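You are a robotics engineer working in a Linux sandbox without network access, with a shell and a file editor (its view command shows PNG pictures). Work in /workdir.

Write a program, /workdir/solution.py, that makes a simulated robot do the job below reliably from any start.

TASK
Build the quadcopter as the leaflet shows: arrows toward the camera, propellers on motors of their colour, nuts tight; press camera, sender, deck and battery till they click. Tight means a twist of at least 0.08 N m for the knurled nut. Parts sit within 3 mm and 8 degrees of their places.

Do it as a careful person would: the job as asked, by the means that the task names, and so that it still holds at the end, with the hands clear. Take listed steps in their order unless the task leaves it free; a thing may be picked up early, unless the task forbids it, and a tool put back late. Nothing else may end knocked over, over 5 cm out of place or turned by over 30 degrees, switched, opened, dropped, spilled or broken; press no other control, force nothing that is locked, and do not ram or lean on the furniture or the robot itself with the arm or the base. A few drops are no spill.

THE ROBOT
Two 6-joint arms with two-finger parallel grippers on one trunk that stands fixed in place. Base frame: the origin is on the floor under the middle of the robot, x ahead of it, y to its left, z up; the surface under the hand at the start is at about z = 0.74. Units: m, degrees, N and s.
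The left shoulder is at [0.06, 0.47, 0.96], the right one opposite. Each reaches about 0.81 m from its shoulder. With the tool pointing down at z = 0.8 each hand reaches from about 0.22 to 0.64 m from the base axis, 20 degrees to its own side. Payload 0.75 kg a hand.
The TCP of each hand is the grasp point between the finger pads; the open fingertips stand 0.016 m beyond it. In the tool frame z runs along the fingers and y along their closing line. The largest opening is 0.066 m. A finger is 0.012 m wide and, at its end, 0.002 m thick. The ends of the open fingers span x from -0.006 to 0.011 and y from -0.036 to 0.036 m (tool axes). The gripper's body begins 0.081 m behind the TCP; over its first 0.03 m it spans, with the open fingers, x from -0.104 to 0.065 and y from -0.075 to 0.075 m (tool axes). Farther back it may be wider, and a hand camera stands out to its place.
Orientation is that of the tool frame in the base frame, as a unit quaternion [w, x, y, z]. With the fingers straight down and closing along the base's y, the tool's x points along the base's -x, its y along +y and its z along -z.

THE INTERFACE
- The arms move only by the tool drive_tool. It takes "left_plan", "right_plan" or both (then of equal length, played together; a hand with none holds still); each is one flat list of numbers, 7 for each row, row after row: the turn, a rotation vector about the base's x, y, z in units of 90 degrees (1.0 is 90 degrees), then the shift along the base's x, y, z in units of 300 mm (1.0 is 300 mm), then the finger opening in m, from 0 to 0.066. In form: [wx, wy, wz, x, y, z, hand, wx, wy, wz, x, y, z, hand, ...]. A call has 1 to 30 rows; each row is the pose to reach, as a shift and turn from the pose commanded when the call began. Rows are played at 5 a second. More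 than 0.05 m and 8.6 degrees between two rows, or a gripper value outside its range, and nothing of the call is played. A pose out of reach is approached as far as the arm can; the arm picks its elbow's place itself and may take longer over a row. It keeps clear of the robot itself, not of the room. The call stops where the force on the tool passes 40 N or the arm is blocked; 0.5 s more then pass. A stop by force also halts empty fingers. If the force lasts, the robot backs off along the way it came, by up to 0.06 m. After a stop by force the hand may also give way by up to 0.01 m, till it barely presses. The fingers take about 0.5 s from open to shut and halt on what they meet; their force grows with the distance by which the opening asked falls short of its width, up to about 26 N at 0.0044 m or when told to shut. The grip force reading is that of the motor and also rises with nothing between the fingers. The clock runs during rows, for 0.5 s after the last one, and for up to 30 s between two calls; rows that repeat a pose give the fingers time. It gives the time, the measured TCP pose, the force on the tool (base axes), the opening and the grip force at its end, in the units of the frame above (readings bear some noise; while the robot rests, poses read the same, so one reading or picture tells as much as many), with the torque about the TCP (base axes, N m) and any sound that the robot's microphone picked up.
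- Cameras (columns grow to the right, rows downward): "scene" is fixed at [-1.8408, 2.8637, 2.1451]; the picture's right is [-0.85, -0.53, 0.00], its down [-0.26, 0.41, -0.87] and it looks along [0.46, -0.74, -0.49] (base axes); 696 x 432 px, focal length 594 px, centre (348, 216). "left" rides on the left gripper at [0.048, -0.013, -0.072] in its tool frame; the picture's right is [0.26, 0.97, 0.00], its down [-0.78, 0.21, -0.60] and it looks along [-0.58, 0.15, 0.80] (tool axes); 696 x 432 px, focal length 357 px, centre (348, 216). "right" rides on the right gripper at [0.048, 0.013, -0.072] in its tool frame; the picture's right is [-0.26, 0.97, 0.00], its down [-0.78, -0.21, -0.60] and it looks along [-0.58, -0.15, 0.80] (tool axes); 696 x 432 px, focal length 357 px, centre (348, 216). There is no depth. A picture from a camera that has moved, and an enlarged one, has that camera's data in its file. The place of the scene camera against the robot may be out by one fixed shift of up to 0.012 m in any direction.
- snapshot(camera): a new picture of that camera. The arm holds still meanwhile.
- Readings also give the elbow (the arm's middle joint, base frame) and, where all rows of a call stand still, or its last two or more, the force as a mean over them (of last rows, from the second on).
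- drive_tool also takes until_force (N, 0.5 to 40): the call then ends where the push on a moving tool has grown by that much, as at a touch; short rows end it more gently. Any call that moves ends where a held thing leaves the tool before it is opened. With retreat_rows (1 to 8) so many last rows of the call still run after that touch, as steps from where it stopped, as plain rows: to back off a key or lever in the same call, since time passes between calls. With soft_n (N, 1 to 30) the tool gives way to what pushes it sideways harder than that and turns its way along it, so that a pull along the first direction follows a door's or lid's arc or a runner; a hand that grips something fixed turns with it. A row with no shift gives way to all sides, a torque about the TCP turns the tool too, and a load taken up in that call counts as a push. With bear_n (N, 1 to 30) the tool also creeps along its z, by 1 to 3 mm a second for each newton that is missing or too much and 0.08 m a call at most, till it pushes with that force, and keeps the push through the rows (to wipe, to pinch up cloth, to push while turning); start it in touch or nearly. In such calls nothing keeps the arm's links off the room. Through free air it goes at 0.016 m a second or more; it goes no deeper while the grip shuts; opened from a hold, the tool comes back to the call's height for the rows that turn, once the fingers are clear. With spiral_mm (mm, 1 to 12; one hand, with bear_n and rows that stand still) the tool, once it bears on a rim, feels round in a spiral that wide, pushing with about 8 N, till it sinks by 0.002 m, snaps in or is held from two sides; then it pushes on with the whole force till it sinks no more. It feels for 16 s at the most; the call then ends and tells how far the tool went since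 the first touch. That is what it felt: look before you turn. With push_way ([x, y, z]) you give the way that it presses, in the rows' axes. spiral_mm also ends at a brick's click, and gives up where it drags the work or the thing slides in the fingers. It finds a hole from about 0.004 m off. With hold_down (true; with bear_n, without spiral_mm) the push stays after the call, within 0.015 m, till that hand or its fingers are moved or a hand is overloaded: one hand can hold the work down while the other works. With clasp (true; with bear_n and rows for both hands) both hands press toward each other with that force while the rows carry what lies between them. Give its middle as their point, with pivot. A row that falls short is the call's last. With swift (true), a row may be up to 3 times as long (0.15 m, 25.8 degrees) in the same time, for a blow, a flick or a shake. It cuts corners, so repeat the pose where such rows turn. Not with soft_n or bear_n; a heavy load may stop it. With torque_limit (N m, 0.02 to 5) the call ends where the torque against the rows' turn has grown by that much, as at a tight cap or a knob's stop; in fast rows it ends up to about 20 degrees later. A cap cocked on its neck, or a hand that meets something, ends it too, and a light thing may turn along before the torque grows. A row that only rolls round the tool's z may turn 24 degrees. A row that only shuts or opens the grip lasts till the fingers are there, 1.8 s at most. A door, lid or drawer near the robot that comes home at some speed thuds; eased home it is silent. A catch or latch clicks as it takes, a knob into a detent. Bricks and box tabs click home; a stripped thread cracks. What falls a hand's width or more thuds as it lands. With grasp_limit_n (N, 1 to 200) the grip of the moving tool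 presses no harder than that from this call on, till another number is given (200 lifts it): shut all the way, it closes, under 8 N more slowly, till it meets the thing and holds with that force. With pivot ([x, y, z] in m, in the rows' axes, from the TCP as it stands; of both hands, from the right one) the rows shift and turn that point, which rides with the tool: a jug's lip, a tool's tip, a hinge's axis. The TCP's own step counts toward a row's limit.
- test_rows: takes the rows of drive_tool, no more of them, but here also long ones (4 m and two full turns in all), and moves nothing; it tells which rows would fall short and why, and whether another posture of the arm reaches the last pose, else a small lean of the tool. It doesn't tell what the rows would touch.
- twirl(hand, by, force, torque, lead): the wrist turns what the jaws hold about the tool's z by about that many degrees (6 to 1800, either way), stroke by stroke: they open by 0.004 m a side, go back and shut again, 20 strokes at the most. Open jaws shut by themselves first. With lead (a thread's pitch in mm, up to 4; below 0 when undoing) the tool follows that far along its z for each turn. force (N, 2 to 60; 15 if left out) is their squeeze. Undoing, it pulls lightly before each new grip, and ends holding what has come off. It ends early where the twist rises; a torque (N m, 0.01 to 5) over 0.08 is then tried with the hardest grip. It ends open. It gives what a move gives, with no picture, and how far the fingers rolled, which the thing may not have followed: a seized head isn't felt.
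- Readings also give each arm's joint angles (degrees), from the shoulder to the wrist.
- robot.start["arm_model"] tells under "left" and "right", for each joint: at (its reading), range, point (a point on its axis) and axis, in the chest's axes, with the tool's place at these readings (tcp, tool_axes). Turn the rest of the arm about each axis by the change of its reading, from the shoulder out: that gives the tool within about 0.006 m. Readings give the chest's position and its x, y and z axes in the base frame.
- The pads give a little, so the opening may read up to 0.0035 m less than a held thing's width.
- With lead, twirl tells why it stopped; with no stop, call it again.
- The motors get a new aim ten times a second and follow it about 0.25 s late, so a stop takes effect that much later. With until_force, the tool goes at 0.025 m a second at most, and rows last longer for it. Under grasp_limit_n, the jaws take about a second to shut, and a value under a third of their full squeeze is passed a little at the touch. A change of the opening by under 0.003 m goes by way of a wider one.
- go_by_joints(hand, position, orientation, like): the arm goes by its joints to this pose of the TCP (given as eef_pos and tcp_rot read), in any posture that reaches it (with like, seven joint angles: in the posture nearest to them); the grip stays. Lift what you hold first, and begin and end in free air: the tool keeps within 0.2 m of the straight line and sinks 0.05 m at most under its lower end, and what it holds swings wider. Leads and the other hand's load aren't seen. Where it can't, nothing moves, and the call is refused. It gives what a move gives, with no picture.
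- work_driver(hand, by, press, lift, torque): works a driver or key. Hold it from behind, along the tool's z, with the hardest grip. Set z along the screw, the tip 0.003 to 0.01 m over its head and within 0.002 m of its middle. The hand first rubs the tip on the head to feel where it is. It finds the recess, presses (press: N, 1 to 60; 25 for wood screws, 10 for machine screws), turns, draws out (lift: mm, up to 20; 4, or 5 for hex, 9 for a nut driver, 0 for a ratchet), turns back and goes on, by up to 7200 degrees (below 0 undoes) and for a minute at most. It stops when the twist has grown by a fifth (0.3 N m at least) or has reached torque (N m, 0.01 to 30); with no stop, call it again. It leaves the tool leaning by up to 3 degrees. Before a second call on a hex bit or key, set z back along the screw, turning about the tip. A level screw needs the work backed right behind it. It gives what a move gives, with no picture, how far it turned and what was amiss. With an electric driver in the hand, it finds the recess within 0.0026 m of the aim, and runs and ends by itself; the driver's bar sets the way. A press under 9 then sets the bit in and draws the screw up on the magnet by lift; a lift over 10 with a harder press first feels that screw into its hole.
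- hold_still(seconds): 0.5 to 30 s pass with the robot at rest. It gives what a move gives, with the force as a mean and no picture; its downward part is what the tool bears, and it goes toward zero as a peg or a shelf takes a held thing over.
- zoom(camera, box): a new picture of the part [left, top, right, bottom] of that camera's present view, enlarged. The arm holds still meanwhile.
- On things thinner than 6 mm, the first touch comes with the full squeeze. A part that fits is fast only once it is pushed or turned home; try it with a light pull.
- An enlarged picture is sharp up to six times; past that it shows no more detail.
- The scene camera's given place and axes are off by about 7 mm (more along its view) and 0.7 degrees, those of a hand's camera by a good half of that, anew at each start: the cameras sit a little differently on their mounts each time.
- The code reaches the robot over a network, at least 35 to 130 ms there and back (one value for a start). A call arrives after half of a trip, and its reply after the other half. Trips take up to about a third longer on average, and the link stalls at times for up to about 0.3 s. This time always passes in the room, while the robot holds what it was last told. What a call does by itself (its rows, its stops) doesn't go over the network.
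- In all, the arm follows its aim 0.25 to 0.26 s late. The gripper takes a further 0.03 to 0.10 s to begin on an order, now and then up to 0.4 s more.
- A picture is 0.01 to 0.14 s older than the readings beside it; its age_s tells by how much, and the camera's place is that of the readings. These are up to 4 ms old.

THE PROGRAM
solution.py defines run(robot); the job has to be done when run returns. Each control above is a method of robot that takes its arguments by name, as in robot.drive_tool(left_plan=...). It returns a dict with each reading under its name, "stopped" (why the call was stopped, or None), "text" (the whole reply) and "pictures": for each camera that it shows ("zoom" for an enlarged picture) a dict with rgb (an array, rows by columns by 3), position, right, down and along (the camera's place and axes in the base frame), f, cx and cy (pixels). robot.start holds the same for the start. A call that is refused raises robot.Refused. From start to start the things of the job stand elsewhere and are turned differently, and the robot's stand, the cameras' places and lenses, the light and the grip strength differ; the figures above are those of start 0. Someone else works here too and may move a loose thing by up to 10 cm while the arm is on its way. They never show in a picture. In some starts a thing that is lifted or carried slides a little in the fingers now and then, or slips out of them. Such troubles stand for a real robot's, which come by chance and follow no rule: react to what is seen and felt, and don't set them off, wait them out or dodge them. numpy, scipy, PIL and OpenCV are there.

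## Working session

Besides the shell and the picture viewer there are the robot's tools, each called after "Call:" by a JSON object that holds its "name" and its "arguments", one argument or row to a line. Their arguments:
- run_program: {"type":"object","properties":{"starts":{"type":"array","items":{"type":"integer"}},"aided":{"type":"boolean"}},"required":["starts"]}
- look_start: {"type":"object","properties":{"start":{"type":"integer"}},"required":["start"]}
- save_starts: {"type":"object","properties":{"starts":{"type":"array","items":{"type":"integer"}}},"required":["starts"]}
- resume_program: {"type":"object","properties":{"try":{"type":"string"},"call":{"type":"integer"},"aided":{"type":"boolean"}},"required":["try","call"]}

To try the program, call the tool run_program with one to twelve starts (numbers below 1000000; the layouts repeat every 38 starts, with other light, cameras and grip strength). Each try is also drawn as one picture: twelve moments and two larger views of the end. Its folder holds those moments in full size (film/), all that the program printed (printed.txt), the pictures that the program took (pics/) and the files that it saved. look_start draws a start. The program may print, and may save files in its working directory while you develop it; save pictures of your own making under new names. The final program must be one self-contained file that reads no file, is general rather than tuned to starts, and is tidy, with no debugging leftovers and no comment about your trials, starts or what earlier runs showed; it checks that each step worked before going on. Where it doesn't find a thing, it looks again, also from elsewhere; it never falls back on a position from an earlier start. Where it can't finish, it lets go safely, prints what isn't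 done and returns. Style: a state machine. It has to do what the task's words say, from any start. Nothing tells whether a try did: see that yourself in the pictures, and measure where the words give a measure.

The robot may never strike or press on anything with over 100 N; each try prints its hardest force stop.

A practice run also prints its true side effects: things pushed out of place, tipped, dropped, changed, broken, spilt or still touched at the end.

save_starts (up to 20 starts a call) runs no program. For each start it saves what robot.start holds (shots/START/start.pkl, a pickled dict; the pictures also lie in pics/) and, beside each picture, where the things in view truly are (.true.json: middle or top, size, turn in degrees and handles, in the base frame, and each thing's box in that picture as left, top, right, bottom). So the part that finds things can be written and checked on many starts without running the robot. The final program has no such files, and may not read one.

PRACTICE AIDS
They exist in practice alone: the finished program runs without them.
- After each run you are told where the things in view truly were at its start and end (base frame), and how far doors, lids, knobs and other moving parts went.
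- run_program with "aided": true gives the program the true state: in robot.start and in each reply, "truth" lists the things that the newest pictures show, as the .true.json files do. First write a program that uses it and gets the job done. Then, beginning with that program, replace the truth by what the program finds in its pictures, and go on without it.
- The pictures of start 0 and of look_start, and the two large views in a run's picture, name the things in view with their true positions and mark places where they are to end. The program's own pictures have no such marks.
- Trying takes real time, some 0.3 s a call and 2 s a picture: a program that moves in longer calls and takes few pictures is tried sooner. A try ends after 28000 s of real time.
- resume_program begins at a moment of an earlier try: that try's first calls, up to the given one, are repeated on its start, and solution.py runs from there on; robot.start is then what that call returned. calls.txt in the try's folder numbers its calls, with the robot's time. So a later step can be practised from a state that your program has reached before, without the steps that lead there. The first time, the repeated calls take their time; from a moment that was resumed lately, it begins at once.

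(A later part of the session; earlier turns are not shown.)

```bash
cd /workdir; cat src/e_arm.py src/j_hand.py
```

```text
# ---------------------------------------------------------------------------- one arm

COMPLIANCE = np.array([0.12, 0.141, 0.107, 0.7, 0.45, 0.7])


class Trouble(Exception):
    """Something didn't go as planned."""


class Arm:
    """Drives one arm by its joints, against their sag, friction and zero offsets."""

    def __init__(self, robot, hand):
        self.robot, self.hand = robot, hand
        self.offsets, self.mount, self.gain = np.zeros(6), nominal_mount(hand), np.ones(3)
        self.bias = np.zeros(6)
        self.opening, self.sounds, self.aim_known = OPEN, '', False
        self.read(robot.start)
        self.aim = self.q.copy()

    def read(self, reply):
        hand = self.hand
        q = np.array(reply[hand + '_joint angles'])[[0, 1, 3, 4, 5, 6]] * JOINT_SIGN[hand]
        place = forward(hand, q)[:3, 3]
        J = jacobian(hand, q, place)[3:]
        miss = 1e3 * np.array(reply[hand + '_eef_pos']) - place
        self.q = q + J.T @ np.linalg.solve(J @ J.T + 12 * np.eye(3), miss)
        self.width = 1e3 * reply[hand + '_width']
        self.force = np.array(reply[hand + '_contact_force'])
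        self.torque = np.array(reply[hand + '_wrist_torque'])
        self.stopped = reply['stopped'] or ''
        self.sounds += str(reply.get('heard') or '')

    @property
    def tool(self):
        return forward(self.hand, self.q + self.offsets)

    def joints_for(self, T):
        return inverse(self.hand, T) - self.offsets

    def reaches(self, T, bend=24.0):
        """Whether a pose, or each of a stack, is within reach with room to spare."""
        q = self.joints_for(T)
        return ((q > JOINT_LOW) & (q < JOINT_HIGH)).all(-1) & (q[..., 2] > bend)

    def aim_for(self, q, step):
        """The aim that brings the joints to q by this step."""
        sag, band = slack(self.hand, q)
        return q - sag - self.bias + band * np.clip(step / [0.1, 0.15, 0.4, 0.2, 0.2, 0.4], -1, 1)

    def play(self, aims, openings=None, **options):
        """Plays joint aims as rows; False if the call was stopped."""
        openings = [self.opening] * len(aims) if openings is None else openings
        for first in range(0, len(aims), 30):
            start, rows = forward(self.hand, self.aim), []
            for aim, opening in list(zip(aims, openings))[first:first + 30]:
                step = difference(forward(self.hand, aim), start)
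                rows += [*step[:3] / 90, *step[3:] / 300, min(opening, OPEN) / 1e3]
                self.aim, self.opening = aim, opening
            self.read(self.robot.drive_tool(**{self.hand + '_plan': [float(v) for v in rows]},
                                            **options))
            if self.stopped:
                self.aim, self.aim_known = self.aim_for(self.q, np.zeros(6)), False
                return False
        return True

    def steps(self, a, b, least=1):
        """Aims from a to b, each within one row's reach of the last."""
        for count in itertools.count(least):
            aims = np.linspace(a, b, count + 1)
            poses = [forward(self.hand, aim) for aim in aims]
            gaps = np.array([difference(*pair) for pair in zip(poses, poses[1:])]).reshape(-1, 2, 3)
            if (np.linalg.norm(gaps, axis=2) < [8.2, 47]).all() and np.abs(b - a).max() < 20 * count:
                return list(aims[1:])

    def follow(self, poses, pace=40.0, opening=None, free=True):
        """Goes through tool poses at pace mm a row. A free move also teaches the joints' bias."""
        aims, last = [self.aim], self.q
        for q in self.joints_for(np.array(poses)):
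            if not (np.abs(q) < 174).all():
                raise Trouble('a pose is out of reach')
            shift = norm(forward(self.hand, q)[:3, 3] - forward(self.hand, last)[:3, 3])
            aims += self.steps(aims[-1], self.aim_for(q, q - last), 1 + int(shift / pace))
            last = q
        if not self.play(aims[1:], None if opening is None else [opening] * len(aims)):
            raise Trouble(self.stopped)
        if free:
            self.bias = self.bias + (0.3 if shift < 30 else 0.1) * np.clip(self.q - last, -0.6, 0.6)

    def line(self, T, pace=40.0, **options):
        start = self.tool
        way = difference(T, start)
        count = 1 + int(norm(way[3:]) / 25)
        self.follow([nudged(start, way * (k + 1) / count) for k in range(count)], pace, **options)

    def settle(self, T, pace=8.0, **options):
        """Goes straight to a pose and corrects what is left."""
        for _ in range(3):
            self.line(T, pace, **options)
            if not 0.9 < norm(difference(T, self.tool)[3:]) < 5:
                break

    def roll(self, angle, opening, **options):
        """Sets the fingers, then turns the last joint alone to an angle."""
        aims = np.linspace(self.aim, [*self.aim[:5], angle], 2 + int(abs(angle - self.aim[5]) / 23))
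        aims = list(aims[int(opening == self.opening):])
        self.play(aims, [opening] * len(aims), **options)

    def twist(self):
        """The torque against a rising last joint."""
        return -self.torque @ self.tool[:3, 2]

    def bearing(self, force, point, slide, before=np.zeros(3)):
        """The aim that presses a point straight down from here, while the wrist alone turns it
        by slide[0] degrees and shifts it by slide[1:], coming from the slide before."""
        J = jacobian(self.hand, self.q + self.offsets, point)
        wrist = np.linalg.solve(J[2:5, 3:].T @ J[2:5, 3:] + 0.03 * np.eye(3), J[2:5, 3:].T)
        aim = self.aim_for(self.q + np.r_[0, 0, 0, wrist @ slide],
                           np.r_[0, 0.15 * force, 0, wrist @ (slide - before)])
        return aim - force * np.degrees(J[5]) / 1e3 * COMPLIANCE

    def bear(self, force, point, slide=np.zeros(3), rows=1):
        if not self.play(self.steps(self.aim, self.bearing(force, point, slide), rows)):
            raise Trouble(self.stopped)

    def tap(self, force, point, slides):
        """Eases a point, slides it and presses it down again, once for each slide."""
        aims = [self.bearing(push, point, slide, before)
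                for before, slide in zip([np.zeros(3), *slides], slides)
                for push in (-0.4, -0.4, force, force)]
        if not self.play(aims):
            raise Trouble(self.stopped)

    def jump(self, T):
        """Goes to a pose in free air by the robot's own joint move, which also resets the aim."""
        q = self.joints_for(T)
        self.bias = np.zeros(6)
        aim = self.aim_for(q, q - self.q)
        T = forward(self.hand, aim)
        turned = np.roll(Rotation.from_matrix(T[:3, :3]).as_quat(), 1)
        self.read(self.robot.go_by_joints(hand=self.hand, position=(T[:3, 3] / 1e3).tolist(),
                                          orientation=turned.tolist()))
        self.aim, self.aim_known = aim, not self.stopped

    def look(self):
        reply = self.robot.snapshot(camera=self.hand)
        self.sounds += str(reply.get('heard') or '')
        view = View(reply['pictures'][self.hand], self.gain, self.mount, self.tool,
                    Shape(finger_solids(self.width, 0.8)))
        view.arm, view.q = self, self.q
        return view

    def grip(self, opening):
        self.play([self.aim], [opening])
# ---------------------------------------------------------------------------- a hand in the room

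class Hand(Arm):
    """An arm that finds its way through the room and knows what it holds, and how."""

    def __init__(self, robot, hand, room):
        super().__init__(robot, hand)
        self.room, self.load, self.hold, self.held_width = room, None, None, 0.0
        self.tries = 0
        self.rest = pose([300, 470 * SIDE[hand], 1020], ry(180))

    @property
    def dropped(self):
        return self.load is not None and (
            'left the tool' in self.stopped or self.width < 0.6 * self.held_width)

    def play(self, aims, openings=None, **options):
        done = super().play(aims, openings, **options)
        if self.load:
            self.room.put(self.load, self.tool @ self.hold)
        if self.dropped:
            raise Trouble(f'the {self.load.kind.name} slipped out of the fingers')
        return done

    def clearances(self, tools, heights, margin=10):
        """How far the gripper and its load stay above everything, at each of some poses."""
        width = round(self.width) if self.load else OPEN
        points = np.concatenate(gripper_points(width, width))[::2]
        if self.load:
            points = np.r_[points, apply(self.hold, self.room.points_of(self.load))]
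        return heights.clearance(apply_all(np.array(tools), points), margin)

    def obstacles(self):
        return self.room.heights(self.room.with_riders(self.load) if self.load else ())

    def within_reach(self, T, inward=0.0):
        """A pose drawn toward the shoulder by so much, or as far as it takes to reach it."""
        toward = unit((SHOULDER[self.hand] - T[:3, 3]) * [1, 1, 0])
        poses = np.array([shifted(T, toward * (inward + more)) for more in range(0, 90, 3)])
        return poses[(self.joints_for(poses)[:, 2] > 22).argmax()]

    def above(self, T, least):
        """The lowest free pose that is at least so high over T."""
        poses = [raised(T, least + more) for more in range(0, 80, 5)]
        free = self.clearances(poses, self.obstacles(), 6) > 7
        return self.within_reach(poses[free.argmax()])

    def travel(self, T, opening=None):
        """Goes to a pose in free air by the lowest way that clears everything."""
        if not self.aim_known:
            self.jump(self.within_reach(raised(self.tool, 15)))
        heights, ends, best = self.obstacles(), (self.tool, T), (-np.inf, [T])
        first, last = np.minimum(self.clearances(ends, heights) - 3, 16)
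        low = min(end[2, 3] for end in ends)
        for lift, inward in sorted(itertools.product(range(0, 300, 12), (0, 50, 130)), key=sum):
            turns = [self.within_reach(raised(end, max(0, low + lift - end[2, 3])), inward) for end in ends]
            q = self.joints_for(np.array([ends[0], *turns, T]))
            if not np.isfinite(q).all():
                continue
            spare = min(self.clearances([forward(self.hand, between + self.offsets) for between in
                                         np.linspace(a, b, 3 + int(norm((b - a) * [2, 2, 2, 1, 1, 0.5]) / 4))],
                                        heights).min() - wanted
                        for a, b, wanted in zip(q, q[1:], (first, 16, last)))
            if spare > best[0]:
                best = spare, [way for way, end in zip(turns, ends) if norm(way - end) > 3] + [T]
            if spare >= 0:
                break
        self.follow(best[1], 15 if self.load is self.room.frame else 40, opening, free=False)

    def withdraw(self, height=45.0):
        self.line(self.above(self.tool, height), 12, free=self.load is not self.room.frame)

    def let_go(self):
        """Lowers the load on to whatever is under it and leaves it there."""
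        self.line(raised(self.tool, -self.clearances([self.tool], self.obstacles(), 0)[0]), 6, free=False)
        self.load = None
        self.grip(self.width + 8)
        self.withdraw()

    def park(self):
        if norm(self.tool - self.rest) > 25:
            self.travel(self.rest, None if self.load else OPEN)

    def viewpoints(self, point, distance, count):
        """Free poses that show a point from different sides and with different rolls of the wrist."""
        angles = np.array(list(itertools.product(range(-180, 180, 10), range(-35, 41, 5))))
        sight = self.mount[:3, 3] + distance * unit([-0.54, 0.14 * SIDE[self.hand], 0.83])
        poses = np.array([pose(point, rz(yaw) @ ry(180 - pitch)) for yaw, pitch in angles]) @ pose(-sight)
        good = self.reaches(poses) & (self.clearances(poses, self.obstacles(), 20) > 40)
        good &= poses[:, 0, 3] - 100 * poses[:, 0, 2] > 240
        rolls = self.joints_for(poses)[:, 5]
        for k, roll in enumerate(np.linspace(-125, 125, count) * (1 if self.q[5] < 0 else -1)):
            if good.any():
                misfit = np.abs(rolls - roll) + 1.5 * np.abs(angles[:, 1] - (-30, 10)[k % 2])
                best = np.where(good, misfit, np.inf).argmin()
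                good &= np.abs(angles - angles[best]).sum(1) > 20
                yield poses[best]

    def look_from(self, T):
        self.travel(T, None if self.load else OPEN)
        return self.look()
```

```bash
cd /workdir; cat src/i_plan.py src/f_find.py
```

```text
# ---------------------------------------------------------------------------- planning

REGRASP, FRAME_MOVE, EASY_REACH = 4.0, 8.0, 572.0
FINGER_ROOM = ((13, 3, 0.0), (8, 1, 1.5), (5, 0, 5.0), (3, 0, 9.0))

Move = namedtuple('Move', 'cost thing hand grasp start start_gap goal goal_gap index dragged step',
                  defaults=(False, None))


class Planner:
    """Chooses the next pick and place.

    A leaning tool, tight room, each regrasp and a tool pose that has failed before add cost.
    """

    def __init__(self, room, hands):
        self.room, self.hands, self.failures = room, hands, []

    @staticmethod
    def finger_room(tools, width, heights):
        """For each tool pose, the cost of the room round it and how far the fingers may open."""
        cost, gap = np.full(len(tools), np.inf), np.zeros(len(tools))
        for extra, margin, price in FINGER_ROOM:
            tips, fingers, body = gripper_points(width + 2 * margin + 2, width + extra)
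            for which in np.array_split(np.flatnonzero(np.isinf(cost)), 1 + len(tools) // 500):
                for points, aside, over in ((tips, 0, -1.8), (fingers, 2, margin), (body, 7, margin)):
                    which = which[heights.clearance(apply_all(tools[which], points), margin + aside) > over]
                cost[which], gap[which] = price, extra
        return cost, gap

    def ways(self, symmetries, grasps, poses, heights, care=1.0):
        """Cost, finger gap and best symmetry of each grasp, for each pose of a part and each hand."""
        tools = poses[:, None, None] @ symmetries[:, None] @ np.array([g.T for g in grasps])
        widths = np.broadcast_to([g.width for g in grasps], tools.shape[:3])
        tilt, roll = np.degrees(np.arccos(np.clip([-tools[..., 2, 2], tools[..., 2, 1]], -1, 1)))
        level = (tilt < 63) & (np.abs(roll - 90) < 40)
        cost, gap = np.full((2, *tilt.shape), np.inf), np.zeros(tilt.shape)
        for own, hand in zip(cost, self.hands):
            q = hand.joints_for(tools[level])
            strain = 0.002 * np.abs(q[:, 5]) + 3 * ramp(q[:, 2], 46, 24) ** 2 + ramp(np.abs(q[:, 5]), 155, 169)
            reached = hand.reaches(tools[level]) & hand.reaches(raised(tools[level], 50))
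            own[level] = np.where(reached, strain, np.inf)
        for width in {g.width for g in grasps}:
            which = np.isfinite(cost).any(0) & (widths == width)
            price, gap[which] = self.finger_room(tools[which], width, heights)
            cost[:, which] += price
        cost += care * (tilt / 20) ** 2 + ((roll - 90) / 15) ** 2 + [g.cost / 2 for g in grasps]
        for T in self.failures:
            cost += 6 * (np.linalg.norm((tools - T) * [30, 30, 30, 1], axis=(3, 4)) < 25)
        best = cost.argmin(2)
        gap = gap[np.arange(len(poses))[:, None], best, np.arange(len(grasps))]
        return np.array([cost.min(2), gap, best]).transpose(0, 2, 1, 3)

    def ease(self, kind, poses, heights):
        """The cost of the best grasp on a part, for each of some poses."""
        return self.ways(kind.symmetries, kind.grasps, poses, heights)[0].min((1, 2), initial=np.inf)

    def spots(self, part, heights, rests=()):
        """Free places to set a part down, upright or as it lies: between the hands and near it."""
        kind, side = part.kind, np.sign(part.T[1, 3])
        grid = np.array([(x, y, 0.0) for x in range(250, 600, 14) for y in range(-448, 449, 14)])
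        grid[:, 2] = self.room.floor(grid)
        between = np.max([np.linalg.norm(grid - SHOULDER[hand], axis=1) for hand in HANDS], 0)
        near = np.linalg.norm(grid - [380, 250 * side, TABLE], axis=1)
        rests = rests or [R for R in kind.rests if R[2, 2] > 0.9 or R is kind.rest(part.T)]
        poses = []
        for R in [R for rest in rests for R in kind.turns(rest, 30)]:
            middle = R @ kind.shape.middle * [1, 1, 0] + (kind.shape.corners @ R[2]).min() * UP
            points = kind.shape.points @ R.T - middle
            if 0.1 < R[2, 2] < 0.5:
                points = points - points[:, 2:] * R[:, 2]
            points = grid[:, None] + points
            free = (heights.under(points, 10) <= grid[:, 2:]).all(1)
            free &= on_map(self.room.bare, points - [15, 0, 0]).all(1)
            for distance, count in ((between, 6), (near, 3)):
                left = free.copy()
                for _ in range(count):
                    if left.any():
                        point = grid[left][distance[left].argmin()]
                        left &= np.linalg.norm(grid - point, axis=1) > 30
                        poses.append(pose(point - middle, R))
        return np.array(poses).reshape(-1, 4, 4)

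    def transfer(self, thing, goals, heights, extra=0.0, care=1.0, grasps=()):
        """The first move of the cheapest way to bring a thing to one of the goals, or None."""
        symmetries = thing.kind.symmetries
        holder = [hand for hand in self.hands if hand.load is thing]
        grasps = (grasps or thing.kind.grasps) + [
            Grasp(inv(raised(hand.hold, 2.5)), hand.held_width, 0) for hand in holder]
        start = self.ways(symmetries, grasps, thing.T[None], heights)[:, 0]
        for hand in holder:
            start[0] = np.inf
            start[:, self.hands.index(hand), -1] = 0
        if np.isinf(start[0]).all():
            return None
        ends, extra = self.ways(symmetries, grasps, goals, heights, care), extra + np.zeros(len(goals))
        if (start[0] + ends[0]).min(initial=np.inf) > REGRASP + 1 and thing is not self.room.frame:
            spots = self.spots(thing, heights)
            stops = self.ways(symmetries, grasps, spots, heights)
            onward = (ends[0] + extra[:, None, None]).min(0, initial=np.inf)
            for _ in range(2):
                rest = (stops[0] + onward).min((1, 2)) + REGRASP
                onward = np.minimum(onward, (stops[0] + rest[:, None, None]).min(0, initial=np.inf))
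            goals, ends, extra = np.r_[goals, spots], np.hstack([ends, stops]), np.r_[extra, rest]
        total = start[0] + ends[0] + extra[:, None, None]
        if not np.isfinite(total).any():
            return None
        index, hand, grasp = np.unravel_index(total.argmin(), total.shape)
        (_, start_gap, first), (_, goal_gap, last) = start[:, hand, grasp], ends[:, index, hand, grasp]
        first, last = symmetries[[int(first), int(last)]]
        return Move(total.min(), thing, self.hands[hand], grasps[grasp]._replace(T=last @ grasps[grasp].T),
                    thing.T @ first @ inv(last), start_gap, goals[index], goal_gap, index)

    def mounting(self, steps, without=()):
        """The cheapest move toward one of some steps of the same kind, or None."""
        frame = self.room.frame.T
        steps = [step for step in steps if step.kind is not NUT or any(
            hand.reaches(raised(frame @ step.seat @ grasp_pose(yaw, 0, 4), 15), 42)
            for hand in self.hands for yaw in (0, 180))]
        goals = np.array([frame @ step.seat for step in steps]).reshape(-1, 4, 4)
        parts = self.room.loose(steps[0].kind) if steps else []
        parts = [hand.load for hand in self.hands if hand.load in parts] or parts
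        moves = [self.transfer(part, goals, self.room.heights([part, *without]), care=3) for part in parts]
        move = min(filter(None, moves), key=lambda move: move.cost, default=None)
        return move._replace(step=steps[move.index]) if move and move.index < len(steps) else move

    def clearing(self, part, keep_free=()):
        """A move that takes a loose part to a free spot where it can be picked up again, or None."""
        others = [thing for thing in self.room.things() if thing is not part]
        later = Heights(self.room.ground, others + list(keep_free))
        spots = self.spots(part, later)
        distance = np.linalg.norm(spots[:, :2, 3] - part.T[:2, 3], axis=1)
        extra = distance / 100 + 9 * (distance < 50) * bool(keep_free)
        return self.transfer(part, spots, self.room.heights([part]),
                             extra + self.ease(part.kind, spots, later).clip(0, 20))

    def righting(self, part):
        """A move toward turning a part that lies upside down or on its side on to an end, or None."""
        kind, heights, rest = part.kind, self.room.heights([part]), part.kind.rest(part.T)
        if not kind.ends or any(rest[2] @ R[2] > 0.9 for R in (np.eye(3), *kind.ends)):
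            return None
        return self.transfer(part, self.spots(part, heights, kind.ends), heights,
                             grasps=kind.turnovers(rest))

    def sparing(self, steps):
        """A move that takes away a loose part that the propellers would shut in, or None."""
        room = self.room
        blades = [Thing(step.kind.shape, room.frame.T @ step.seat) for step in steps
                  if {step.kind, steps[0].kind} <= set(PROPELLERS.values())]
        for part in room.loose():
            if any(norm(blade.middle - part.middle) < 110 + part.shape.radius for blade in blades):
                now = room.heights([part])
                costs = [self.ease(part.kind, part.T[None], h)[0] for h in (now, Heights(now.cells, blades))]
                move = costs[1] > costs[0] + REGRASP and self.clearing(part, blades)
                if move:
                    return move
        return None

    def unblocking(self, steps):
        """A move that takes away the neighbour that is in the way of the next step, or None."""
        for part in self.room.loose(steps[0].kind):
            for other in self.room.loose():
                gap = norm(other.middle - part.middle) - other.shape.radius - part.shape.radius
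                if other is not part and gap < 60 and self.mounting(steps, [other]):
                    move = self.clearing(other, [part])
                    if move:
                        return move
        return None

    def effort(self, places, steps):
        """A rough cost of the coming steps, for each place of the frame."""
        total = np.zeros(len(places))
        for order, step in enumerate(steps):
            costs, reaches = [], []
            for hand in HANDS:
                out = ((places @ step.seat)[:, :3, 3] - SHOULDER[hand]) * [1, 1, 0]
                reaches.append(np.linalg.norm(out, axis=1) - EASY_REACH)
                along = [np.abs((unit(out) * (places[:, :3, :3] @ rz(yaw)[:, 0])).sum(1))
                         for hold in step.kind.holds
                         for yaw in range(hold[0], hold[0] + 180, step.kind.period or 15)]
                sine = reaches[-1] / (215 * np.max(along, 0) + 1)
                far = [norm((part.middle - SHOULDER[hand])[:2]) > 640
                       for part in self.room.loose(step.kind)] or [0]
                costs.append(2 * (np.degrees(np.arcsin(sine.clip(0, 1))) / 20) ** 2
                             + 5 * np.mean(far) + 0.3 * ramp(reaches[-1], -40, 0))
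            unturnable = 12 * (step.kind is NUT) * (np.min(reaches, 0) > 0)
            total += 0.9 ** order * np.minimum(np.min(costs, 0) + unturnable, 14)
        return total

    def frame_places(self):
        """The places where the frame could stand if no loose part were in the way."""
        room, frame = self.room, self.room.frame
        points = room.points_of(frame)
        points = points[np.abs(points[:, :2]).max(1) > 75][::2]
        feet = np.array([(x, y, 0.0) for x, y in MOTORS])
        fixed, places = Heights(room.ground, room.trays), []
        grid = np.array([pose([x, y, TABLE]) for x in range(300, 561, 10) for y in range(-300, 301, 12)])
        for yaw in range(0, 360, 10):
            row = grid @ pose(R=rz(yaw))
            row = row[on_map(room.bare, apply_all(row, feet) - [24, 0, 0]).all(1)]
            places.append(row[fixed.clearance(apply_all(row, points), 9) > -1])
        return np.concatenate(places)

    def blocking(self, thing, places):
        """Which loose parts are in the way of a thing, for each of some places."""
        shadow = Heights(0 * self.room.ground, self.room.with_riders(thing))
        back, loose = thing.T @ np.linalg.inv(places), self.room.loose()
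        blocked = np.zeros((len(places), len(loose)), bool)
        for column, part in zip(blocked.T, loose):
            if part is not thing:
                column[:] = shadow.under(apply_all(back @ part.T, part.shape.points), 12).max(1) > TABLE
        return blocked

    def making_room(self, move, places):
        """The move itself if these places are free for its thing, else one that clears them."""
        thing = move.thing
        parts = itertools.compress(self.room.loose(), self.blocking(thing, places).any(0))
        ghosts = [Thing(rider.shape, shifted(place @ inv(thing.T) @ rider.T, [7 * i, 7 * j, 0]))
                  for place in places for rider in self.room.with_riders(thing) for i, j in CORNERS]
        moves = [self.clearing(part, ghosts) for part in parts] + [move]
        return moves[0] if all(moves) else None

    def relocating(self, steps, ready, needed):
        """A move toward a place of the frame that is better, or one that works at all, or None."""
        room, frame, here = self.room, self.room.frame, self.room.frame.T
        places = self.frame_places()
        blocked = self.blocking(frame, places)
        in_hand = any(hand.load is frame for hand in self.hands)
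        extra = (self.effort(places, steps) + (1000 if in_hand else 5) * blocked.sum(1)
                 + np.linalg.norm((places - here) @ np.diag([40, 0, 0, 1]), axis=(1, 2)) / 200)
        limit = np.inf if needed else self.effort(here[None], steps)[0] - FRAME_MOVE
        for _ in range(6):
            best = np.argsort(extra)[:400]
            best = best[extra[best] < limit]
            move = self.transfer(frame, places[best], room.heights(room.assembly()), extra[best])
            if not move or move.cost > limit:
                return self.dragging(frame) if len(best) and not move and not in_hand else None
            place = places[best[move.index]]
            in_the_way = list(itertools.compress(room.loose(), blocked[best[move.index]]))
            room.put(frame, place)
            works = (not ready or any(part.kind is ready[0].kind for part in in_the_way)
                     or self.mounting(ready, in_the_way))
            room.put(frame, here)
            move = works and self.making_room(move, place[None])
            if move:
                return move
            extra[np.linalg.norm((places - place) @ [100, 0, 0, 1], axis=1) < 35] = np.inf
        return None

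    def dragging(self, thing):
        """A move that slides a thing that no hand can lift toward the robot, and tips it if it
        stands on edge, or None."""
        room, kind, fixed = self.room, thing.kind, self.room.trays
        heights, plain = room.heights(room.with_riders(thing)), np.eye(4)[None]
        if np.isfinite(self.ease(kind, thing.T[None], heights)[0]):
            return None
        fixed = Heights(room.ground, fixed if thing is room.frame else fixed + room.assembly())
        tip = np.r_[38 * unit(np.cross(thing.T[:3, 2], UP)), 0, 0, 0] * (kind.slant(thing.T) > 40)
        lanes = [np.array([nudged(thing.T, part * (tip + np.r_[0, 0, 0, length * rz(angle)[:, 0]]))
                           for part in (0.3, 0.6, 1)])
                 for angle in range(105, 256, 15) for length in (25, 45, 70)]
        lanes = [lane for lane in lanes
                 if fixed.clearance(apply_all(lane, room.points_of(thing)), 3).min() > -3 - 3 * tip.any()]
        tugs = kind.tugs(thing.T)
        costs = self.ways(plain, tugs, thing.T[None], heights)[0, 0].min(0)
        tugs, moves = [tugs[i] for i in np.argsort(costs)[:60]], []
        for index, lane in enumerate(lanes):
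            cost, gap, _ = self.ways(plain, tugs, np.r_[thing.T[None], lane], heights)
            total = (cost[0] + cost[1:].max(0) + 5 * self.blocking(thing, lane).any(0).sum()
                     + min(self.ease(kind, lane[2:], fixed)[0], 20 - norm(lane[2] - thing.T) / 20))
            hand, tug = np.unravel_index(total.argmin(), total.shape)
            if np.isfinite(total.min()):
                moves.append(Move(total.min(), thing, self.hands[hand], tugs[tug], thing.T,
                                  gap[0, hand, tug], lane[2], gap[3, hand, tug], index, True))
        move = min(moves, key=lambda move: move.cost, default=None)
        return move and self.making_room(move, lanes[move.index])

    def dropping(self, load):
        """A move that frees the hand, or None."""
        return self.relocating([], [], True) if load is self.room.frame else self.clearing(load)

    def plan(self, steps):
        """The next move for the steps that are still to do, or None."""
        kind = steps[0].kind
        ready = [step for step in steps if step.kind is kind and not step.part]
        for hand in self.hands:
            if hand.load is self.room.frame:
                return self.relocating(steps, [], True)
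            if hand.load:
                worth_trying = hand.load.kind is kind and hand.tries < 2
                return worth_trying and self.mounting(ready) or self.clearing(hand.load)

        def for_any_part(way):
            return next(filter(None, map(way, self.room.loose(kind))), None)

        return (self.relocating(steps, ready, False) or self.sparing(steps) or self.mounting(ready)
                or for_any_part(self.righting) or self.unblocking(ready) or for_any_part(self.dragging)
                or self.relocating(steps, ready, True))
# ---------------------------------------------------------------------------- finding things

TOP_ONLY = {WHITE: 0.9, YELLOW: 0.5}  # how far a colour shows on a part's top face alone


class Blob:
    """A patch of one colour, measured as if it lay flat at height z."""

    def __init__(self, outline, z):
        middle, sides, _ = cv2.minAreaRect(np.float32(outline[:, :2]))
        self.middle = np.r_[middle, z]
        self.length, self.width = max(sides), min(sides)


def morph(image, operation, size):
    return cv2.morphologyEx(image, operation, np.ones((size, size), np.uint8))


def outlines(mask):
    contours = cv2.findContours(np.uint8(mask), cv2.RETR_EXTERNAL, cv2.CHAIN_APPROX_SIMPLE)[0]
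    return [contour[:, 0] for contour in contours]


def ring(inner, outer):
    radius = np.hypot(*np.mgrid[-int(outer):int(outer) + 1, -int(outer):int(outer) + 1])
    return np.uint8((radius >= inner) & (radius <= outer))


def ring_mean(image, inner, outer):
    return cv2.filter2D(np.float32(image), -1, ring(inner, outer) / ring(inner, outer).sum())


def spots(view, material, z):
    """Marks without a colour: a hole in an even grey ring, or a white block by a black lens."""
    half = int(1.4 * (view.eye[2] - z))
    corner = view.eye[:2] - half
    lens = np.array([[view.f, 0, view.centre[0]], [0, view.f, view.centre[1]], [0, 0, 1]])
    plane = lens @ view.T[:3, :3].T @ np.array([[1, 0, -half], [0, 1, -half], [0, 0, z - view.eye[2]]])
    rgb = cv2.warpPerspective(view.rgb, plane, (2 * half,) * 2,
                              flags=cv2.INTER_LINEAR | cv2.WARP_INVERSE_MAP)
    pale = cv2.min(rgb[..., 0], cv2.min(rgb[..., 1], rgb[..., 2]))
    if material == HOLE:
        low, high = cv2.erode(pale, ring(5, 6)), cv2.dilate(pale, ring(5, 6))
        mask = (pale < np.float32(0.8) * low) & (low > np.float32(0.8) * high) & (low > 45)
        mask &= ring_mean(morph(pale, cv2.MORPH_GRADIENT, 3) > 10, 7.8, 8.8) > 0.55
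        mask &= ring_mean(suits(GREY, rgb), 4, 7) > 0.5
    else:
        low = cv2.erode(pale, ring(0, 5))
        mask = (low > np.float32(1.06) * cv2.dilate(low, ring(16, 18))) & (suits(WHITE, rgb) > 0.5)
        mask &= cv2.erode(cv2.blur(rgb[..., 0], (5, 5)), ring(12, 16)) < np.float32(0.42) * low
    return [Blob(outline + corner, z) for outline in outlines(morph(np.uint8(mask), cv2.MORPH_DILATE, 3))]


def blobs(view, material, z, close=5):
    if material in (HOLE, WHITE):
        found = spots(view, material, z)
    else:
        mask = morph(np.uint8(suits(material, view.rgb) > 0.5), cv2.MORPH_OPEN, 2)
        found = [Blob(view.on_plane(outline, z), z)
                 for outline in outlines(morph(mask, cv2.MORPH_CLOSE, close))
                 if cv2.contourArea(outline) > 12]
    return [b for b in found if 180 < b.middle[0] < 850 and abs(b.middle[1]) < 750]


def marks(kind, views, known):
    """The points where the sight lines to a kind's colour patches meet, likeliest first."""
    taken = np.reshape([apply(thing.T, middle) for thing in known for solid, middle
                        in zip(thing.shape.solids, thing.shape.middles) if solid.material == kind.colour], (-1, 3))
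    z = TABLE + 8 + kind.mark[2]
    lines = [(i, view.eye, b.middle) for i, view in enumerate(views)
             for b in blobs(view, kind.colour, z) if kind.sizes[0] < b.length < kind.sizes[1]
             and unit(view.eye - b.middle)[2] > 0.55
             and (np.linalg.norm(np.cross(taken - view.eye, unit(b.middle - view.eye)), axis=1) > 5).all()]
    if not lines:
        return
    source, eyes, middles = map(np.array, zip(*lines))
    levels = TABLE + np.arange(2.0, 70, 2)
    points = eyes + (middles - eyes) * ((levels[:, None] - eyes[:, 2]) / (z - eyes[:, 2]))[..., None]
    radius = 2.5 + 0.1 * kind.sizes[1]
    votes = np.outer(0.2 - np.abs(levels - z) / 500, np.ones(len(lines)))
    for level, vote in zip(points, votes):
        a, b = cKDTree(level).query_pairs(radius, output_type='ndarray').T
        worth = (1 - np.linalg.norm(level[a] - level[b], axis=1) / radius) * (source[a] != source[b])
        np.add.at(vote, np.r_[a, b], np.r_[worth, worth])
    while votes.any():
        level, line = np.unravel_index(votes.argmax(), votes.shape)
        members = np.linalg.norm(points[level] - points[level, line], axis=1) < radius
        votes[:, members] = 0
        yield np.median(points[level, members], axis=0)


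def best_views(views, point, radius, count):
    """The views that show the surroundings of a point best. Straight from above, things glare."""
    around = point + radius * np.array([(0, 0, 0), *[(0.6 * i, 0.6 * j, 0) for i, j in CORNERS]])
    worth = [view.clear(around).mean() ** 2 * (1 - 2 * abs(unit(view.eye - point)[2] - 0.9))
             for view in views]
    return [views[i] for i in np.argsort(worth)[::-1][:count] if worth[i] > 0.1]


def agreement(shape, poses, views):
    """For each of some poses that fill the same room, the share of pixels of the right colour."""
    total, count = np.ones(len(poses)), 1
    for view in views:
        pixels = view.project(apply(poses[0], shape.corners))[0]
        grid = np.stack(np.meshgrid(*np.linspace(pixels.min(0), pixels.max(0), 50).T), -1)
        grid = grid[view.clear(view.on_plane(grid, poses[0][2, 3]))]
        materials = np.array([shape.cast(T, view.eye, view.rays(grid))[2] for T in poses])
        telling = (materials > METAL).all(0)
        total += suits(materials[:, telling], view.at(grid[telling])).sum(1)
        count += telling.sum()
    return total / count


def true_twin(kind, T, views):
    """The one among the poses with the same outline whose colours suit the views."""
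    poses = [T] + [T @ pose(kind.shape.middle, R) @ pose(-kind.shape.middle) for R in kind.twins]
    return poses[(agreement(kind.shape, poses, views) + 0.005 * np.eye(len(poses))[0]).argmax()]


def true_side(T, views):
    """A standing nut's pose, from a close view. Upside down, it shows the edges of its collar too."""
    poses = sorted([T, T @ pose(NUT.height * UP, rx(180))], key=tilt_of)
    upright, flipped = (refine(NUT.shape, T, views, T, spread(0.5, 5, 3, 0.7)).support for T in poses)
    return poses[int(flipped > 1.15 * upright)]


def fit_part(kind, point, marked, views):
    """The best fit of a part, lying or leaning in any way, whose mark or middle is at this point."""
    def starts(turns, count):
        below = TOP_ONLY.get(kind.colour, 0) * np.ptp(kind.shape.solids[0].corners @ turns[0][2]) / 2
        guesses = [pose(point - (R @ kind.mark + below * UP if marked else R @ kind.shape.middle), R)
                   for R in turns]
        return sweep(kind.shape, guesses, views[0], cov, 6)[:count] if views else []

    def merit(fit):
        if kind.twins and fit.quality > 0.1:
            fit.T = true_twin(kind, fit.T, views)
        fit.merit = (fit.quality * fit.support ** 0.2 * (1.15 if tilt_of(fit.T) < 9 else 1)
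                     * agreement(kind.shape, [fit.T], views[:4])[0] ** 2)
        return fit.merit

    views, cov = best_views(views, point, kind.shape.radius, 8), spread(kind.lean, 10, 4, 4)
    fits = [refine(kind.shape, T, views[:4], guess, cov, rounds=((9, 5, 2), (4, 2, 1.2)))
            for rest in kind.rests if kind is not NUT or rest[2, 2] > -0.5
            for _, T, guess in starts(kind.turns(rest, 12), 4 if rest[2, 2] > 0.5 else 2)]
    best = max(fits or [Fit(pose(point), cov)], key=merit)
    if best.quality < 0.1:
        return best
    leaning = [best.T]
    if best.quality < 0.3:
        leaning += [T for _, T, _ in starts([R @ turn(35 * axis) for R in kind.turns(np.eye(3), 12)
                                             for axis in np.r_[np.eye(2, 3), -np.eye(2, 3)]], 2)]
    for T in leaning:
        for _ in range(2):
            fit = refine(kind.shape, T, views[:4], T, spread(20, 10, 5, 5),
                         rounds=((16, 8, 3), (7, 3, 1.5), (4, 2, 1.2)))
            T = fit.T
        if kind.slant(T) > 9 and fit.quality > max(best.quality + 0.08, kind.quality + 0.12):
            best = max(best, fit, key=merit)
    return best


def fit_points(view, T, points, pixels, cov):
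    """The pose near T that puts points of a shape on their pixels, and its misfit."""
    prior, stiffness = T, np.linalg.inv(cov)
    for _ in range(4):
        here = view.project(apply(T, points))[0].ravel()
        J = np.array([view.project(apply(nudged(T, 0.01 * step), points))[0].ravel() - here
                      for step in np.eye(6)]).T / 0.01 / 1.5
        miss, back = (np.ravel(pixels) - here) / 1.5, difference(prior, T)
        T = nudged(T, np.linalg.solve(J.T @ J + stiffness, J.T @ miss + stiffness @ back))
    return T, miss @ miss + back @ stiffness @ back


def find_frame(view, cov):
    """The bare frame's fit and kind, from its motors. Its front is where the orange cradle is."""
    motors = [(b.middle, colour) for colour in (BLUE, GREEN)
              for b in blobs(view, colour, TABLE + MOTOR_TOP - 1)
              if 20 < b.width < 45 and b.length < 1.45 * b.width]
    cradles = [b.middle for b in blobs(view, ORANGE, TABLE + 15, 9) if 12 < b.length < 45]
    points = np.array([(x, y, MOTOR_TOP - 1) for x, y in MOTORS] + [(0, -64, 15)])
    guesses = {}
    for (a, _), (b, _) in itertools.combinations(motors, 2):
        for i, j in itertools.permutations(range(4), 2):
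            if abs(norm(b - a) / norm(points[j] - points[i]) - 1) > 0.2:
                continue
            R = swing(points[j] - points[i], b - a)
            T = pose((a + b - R @ (points[i] + points[j])) / 2, R)
            places = apply(T, points)
            match = tuple((k, n) for k in range(4) for n, (p, _) in enumerate(motors)
                          if norm(p - places[k]) < 28)
            swapped = {motors[n][1] != MOTOR_COLOURS[k] for k, n in match}
            if len(swapped) == 1 and any(norm(cradle - places[4]) < 25 for cradle in cradles):
                pixels = view.project([motors[n][0] for _, n in match])[0]
                T, misfit = fit_points(view, T, points[[k for k, _ in match]], pixels, cov)
                guesses[match] = misfit - 30 * len(match), T, FRAMES[swapped.pop()]
    best = Fit(np.eye(4), cov), None
    for _, T, kind in sorted(guesses.values(), key=lambda guess: guess[0])[:2]:
        fit = refine(kind.shape, T, [view], T, cov, rounds=((10, 6, 3), (6, 3, 1.5), (3, 1.2, 0.8)))
        if fit.quality > best[0].quality:
            best = fit, kind
    return best


def find_mount(hand, picture):
    """The camera's true pose in the tool frame, from the outline of the open fingers."""
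    fingers = Shape(finger_solids(OPEN, 0, 40, True) + finger_solids(OPEN, -0.01))
    view = View(picture, white_balance([picture['rgb']]), nominal_mount(hand), pose())
    cov = spread(0.3, 0.3, 4, 4)
    guess = sweep(fingers, [pose(view.T[:3, 2] * d) for d in (-6, 0, 6)], view, cov, 10)[0][1]
    fit = refine(fingers, guess, [view], pose(), cov,
                 rounds=((14, 7, 3), (6, 3, 1.5), (3, 1.2, 0.8)))
    return inv(fit.T) @ view.T
```

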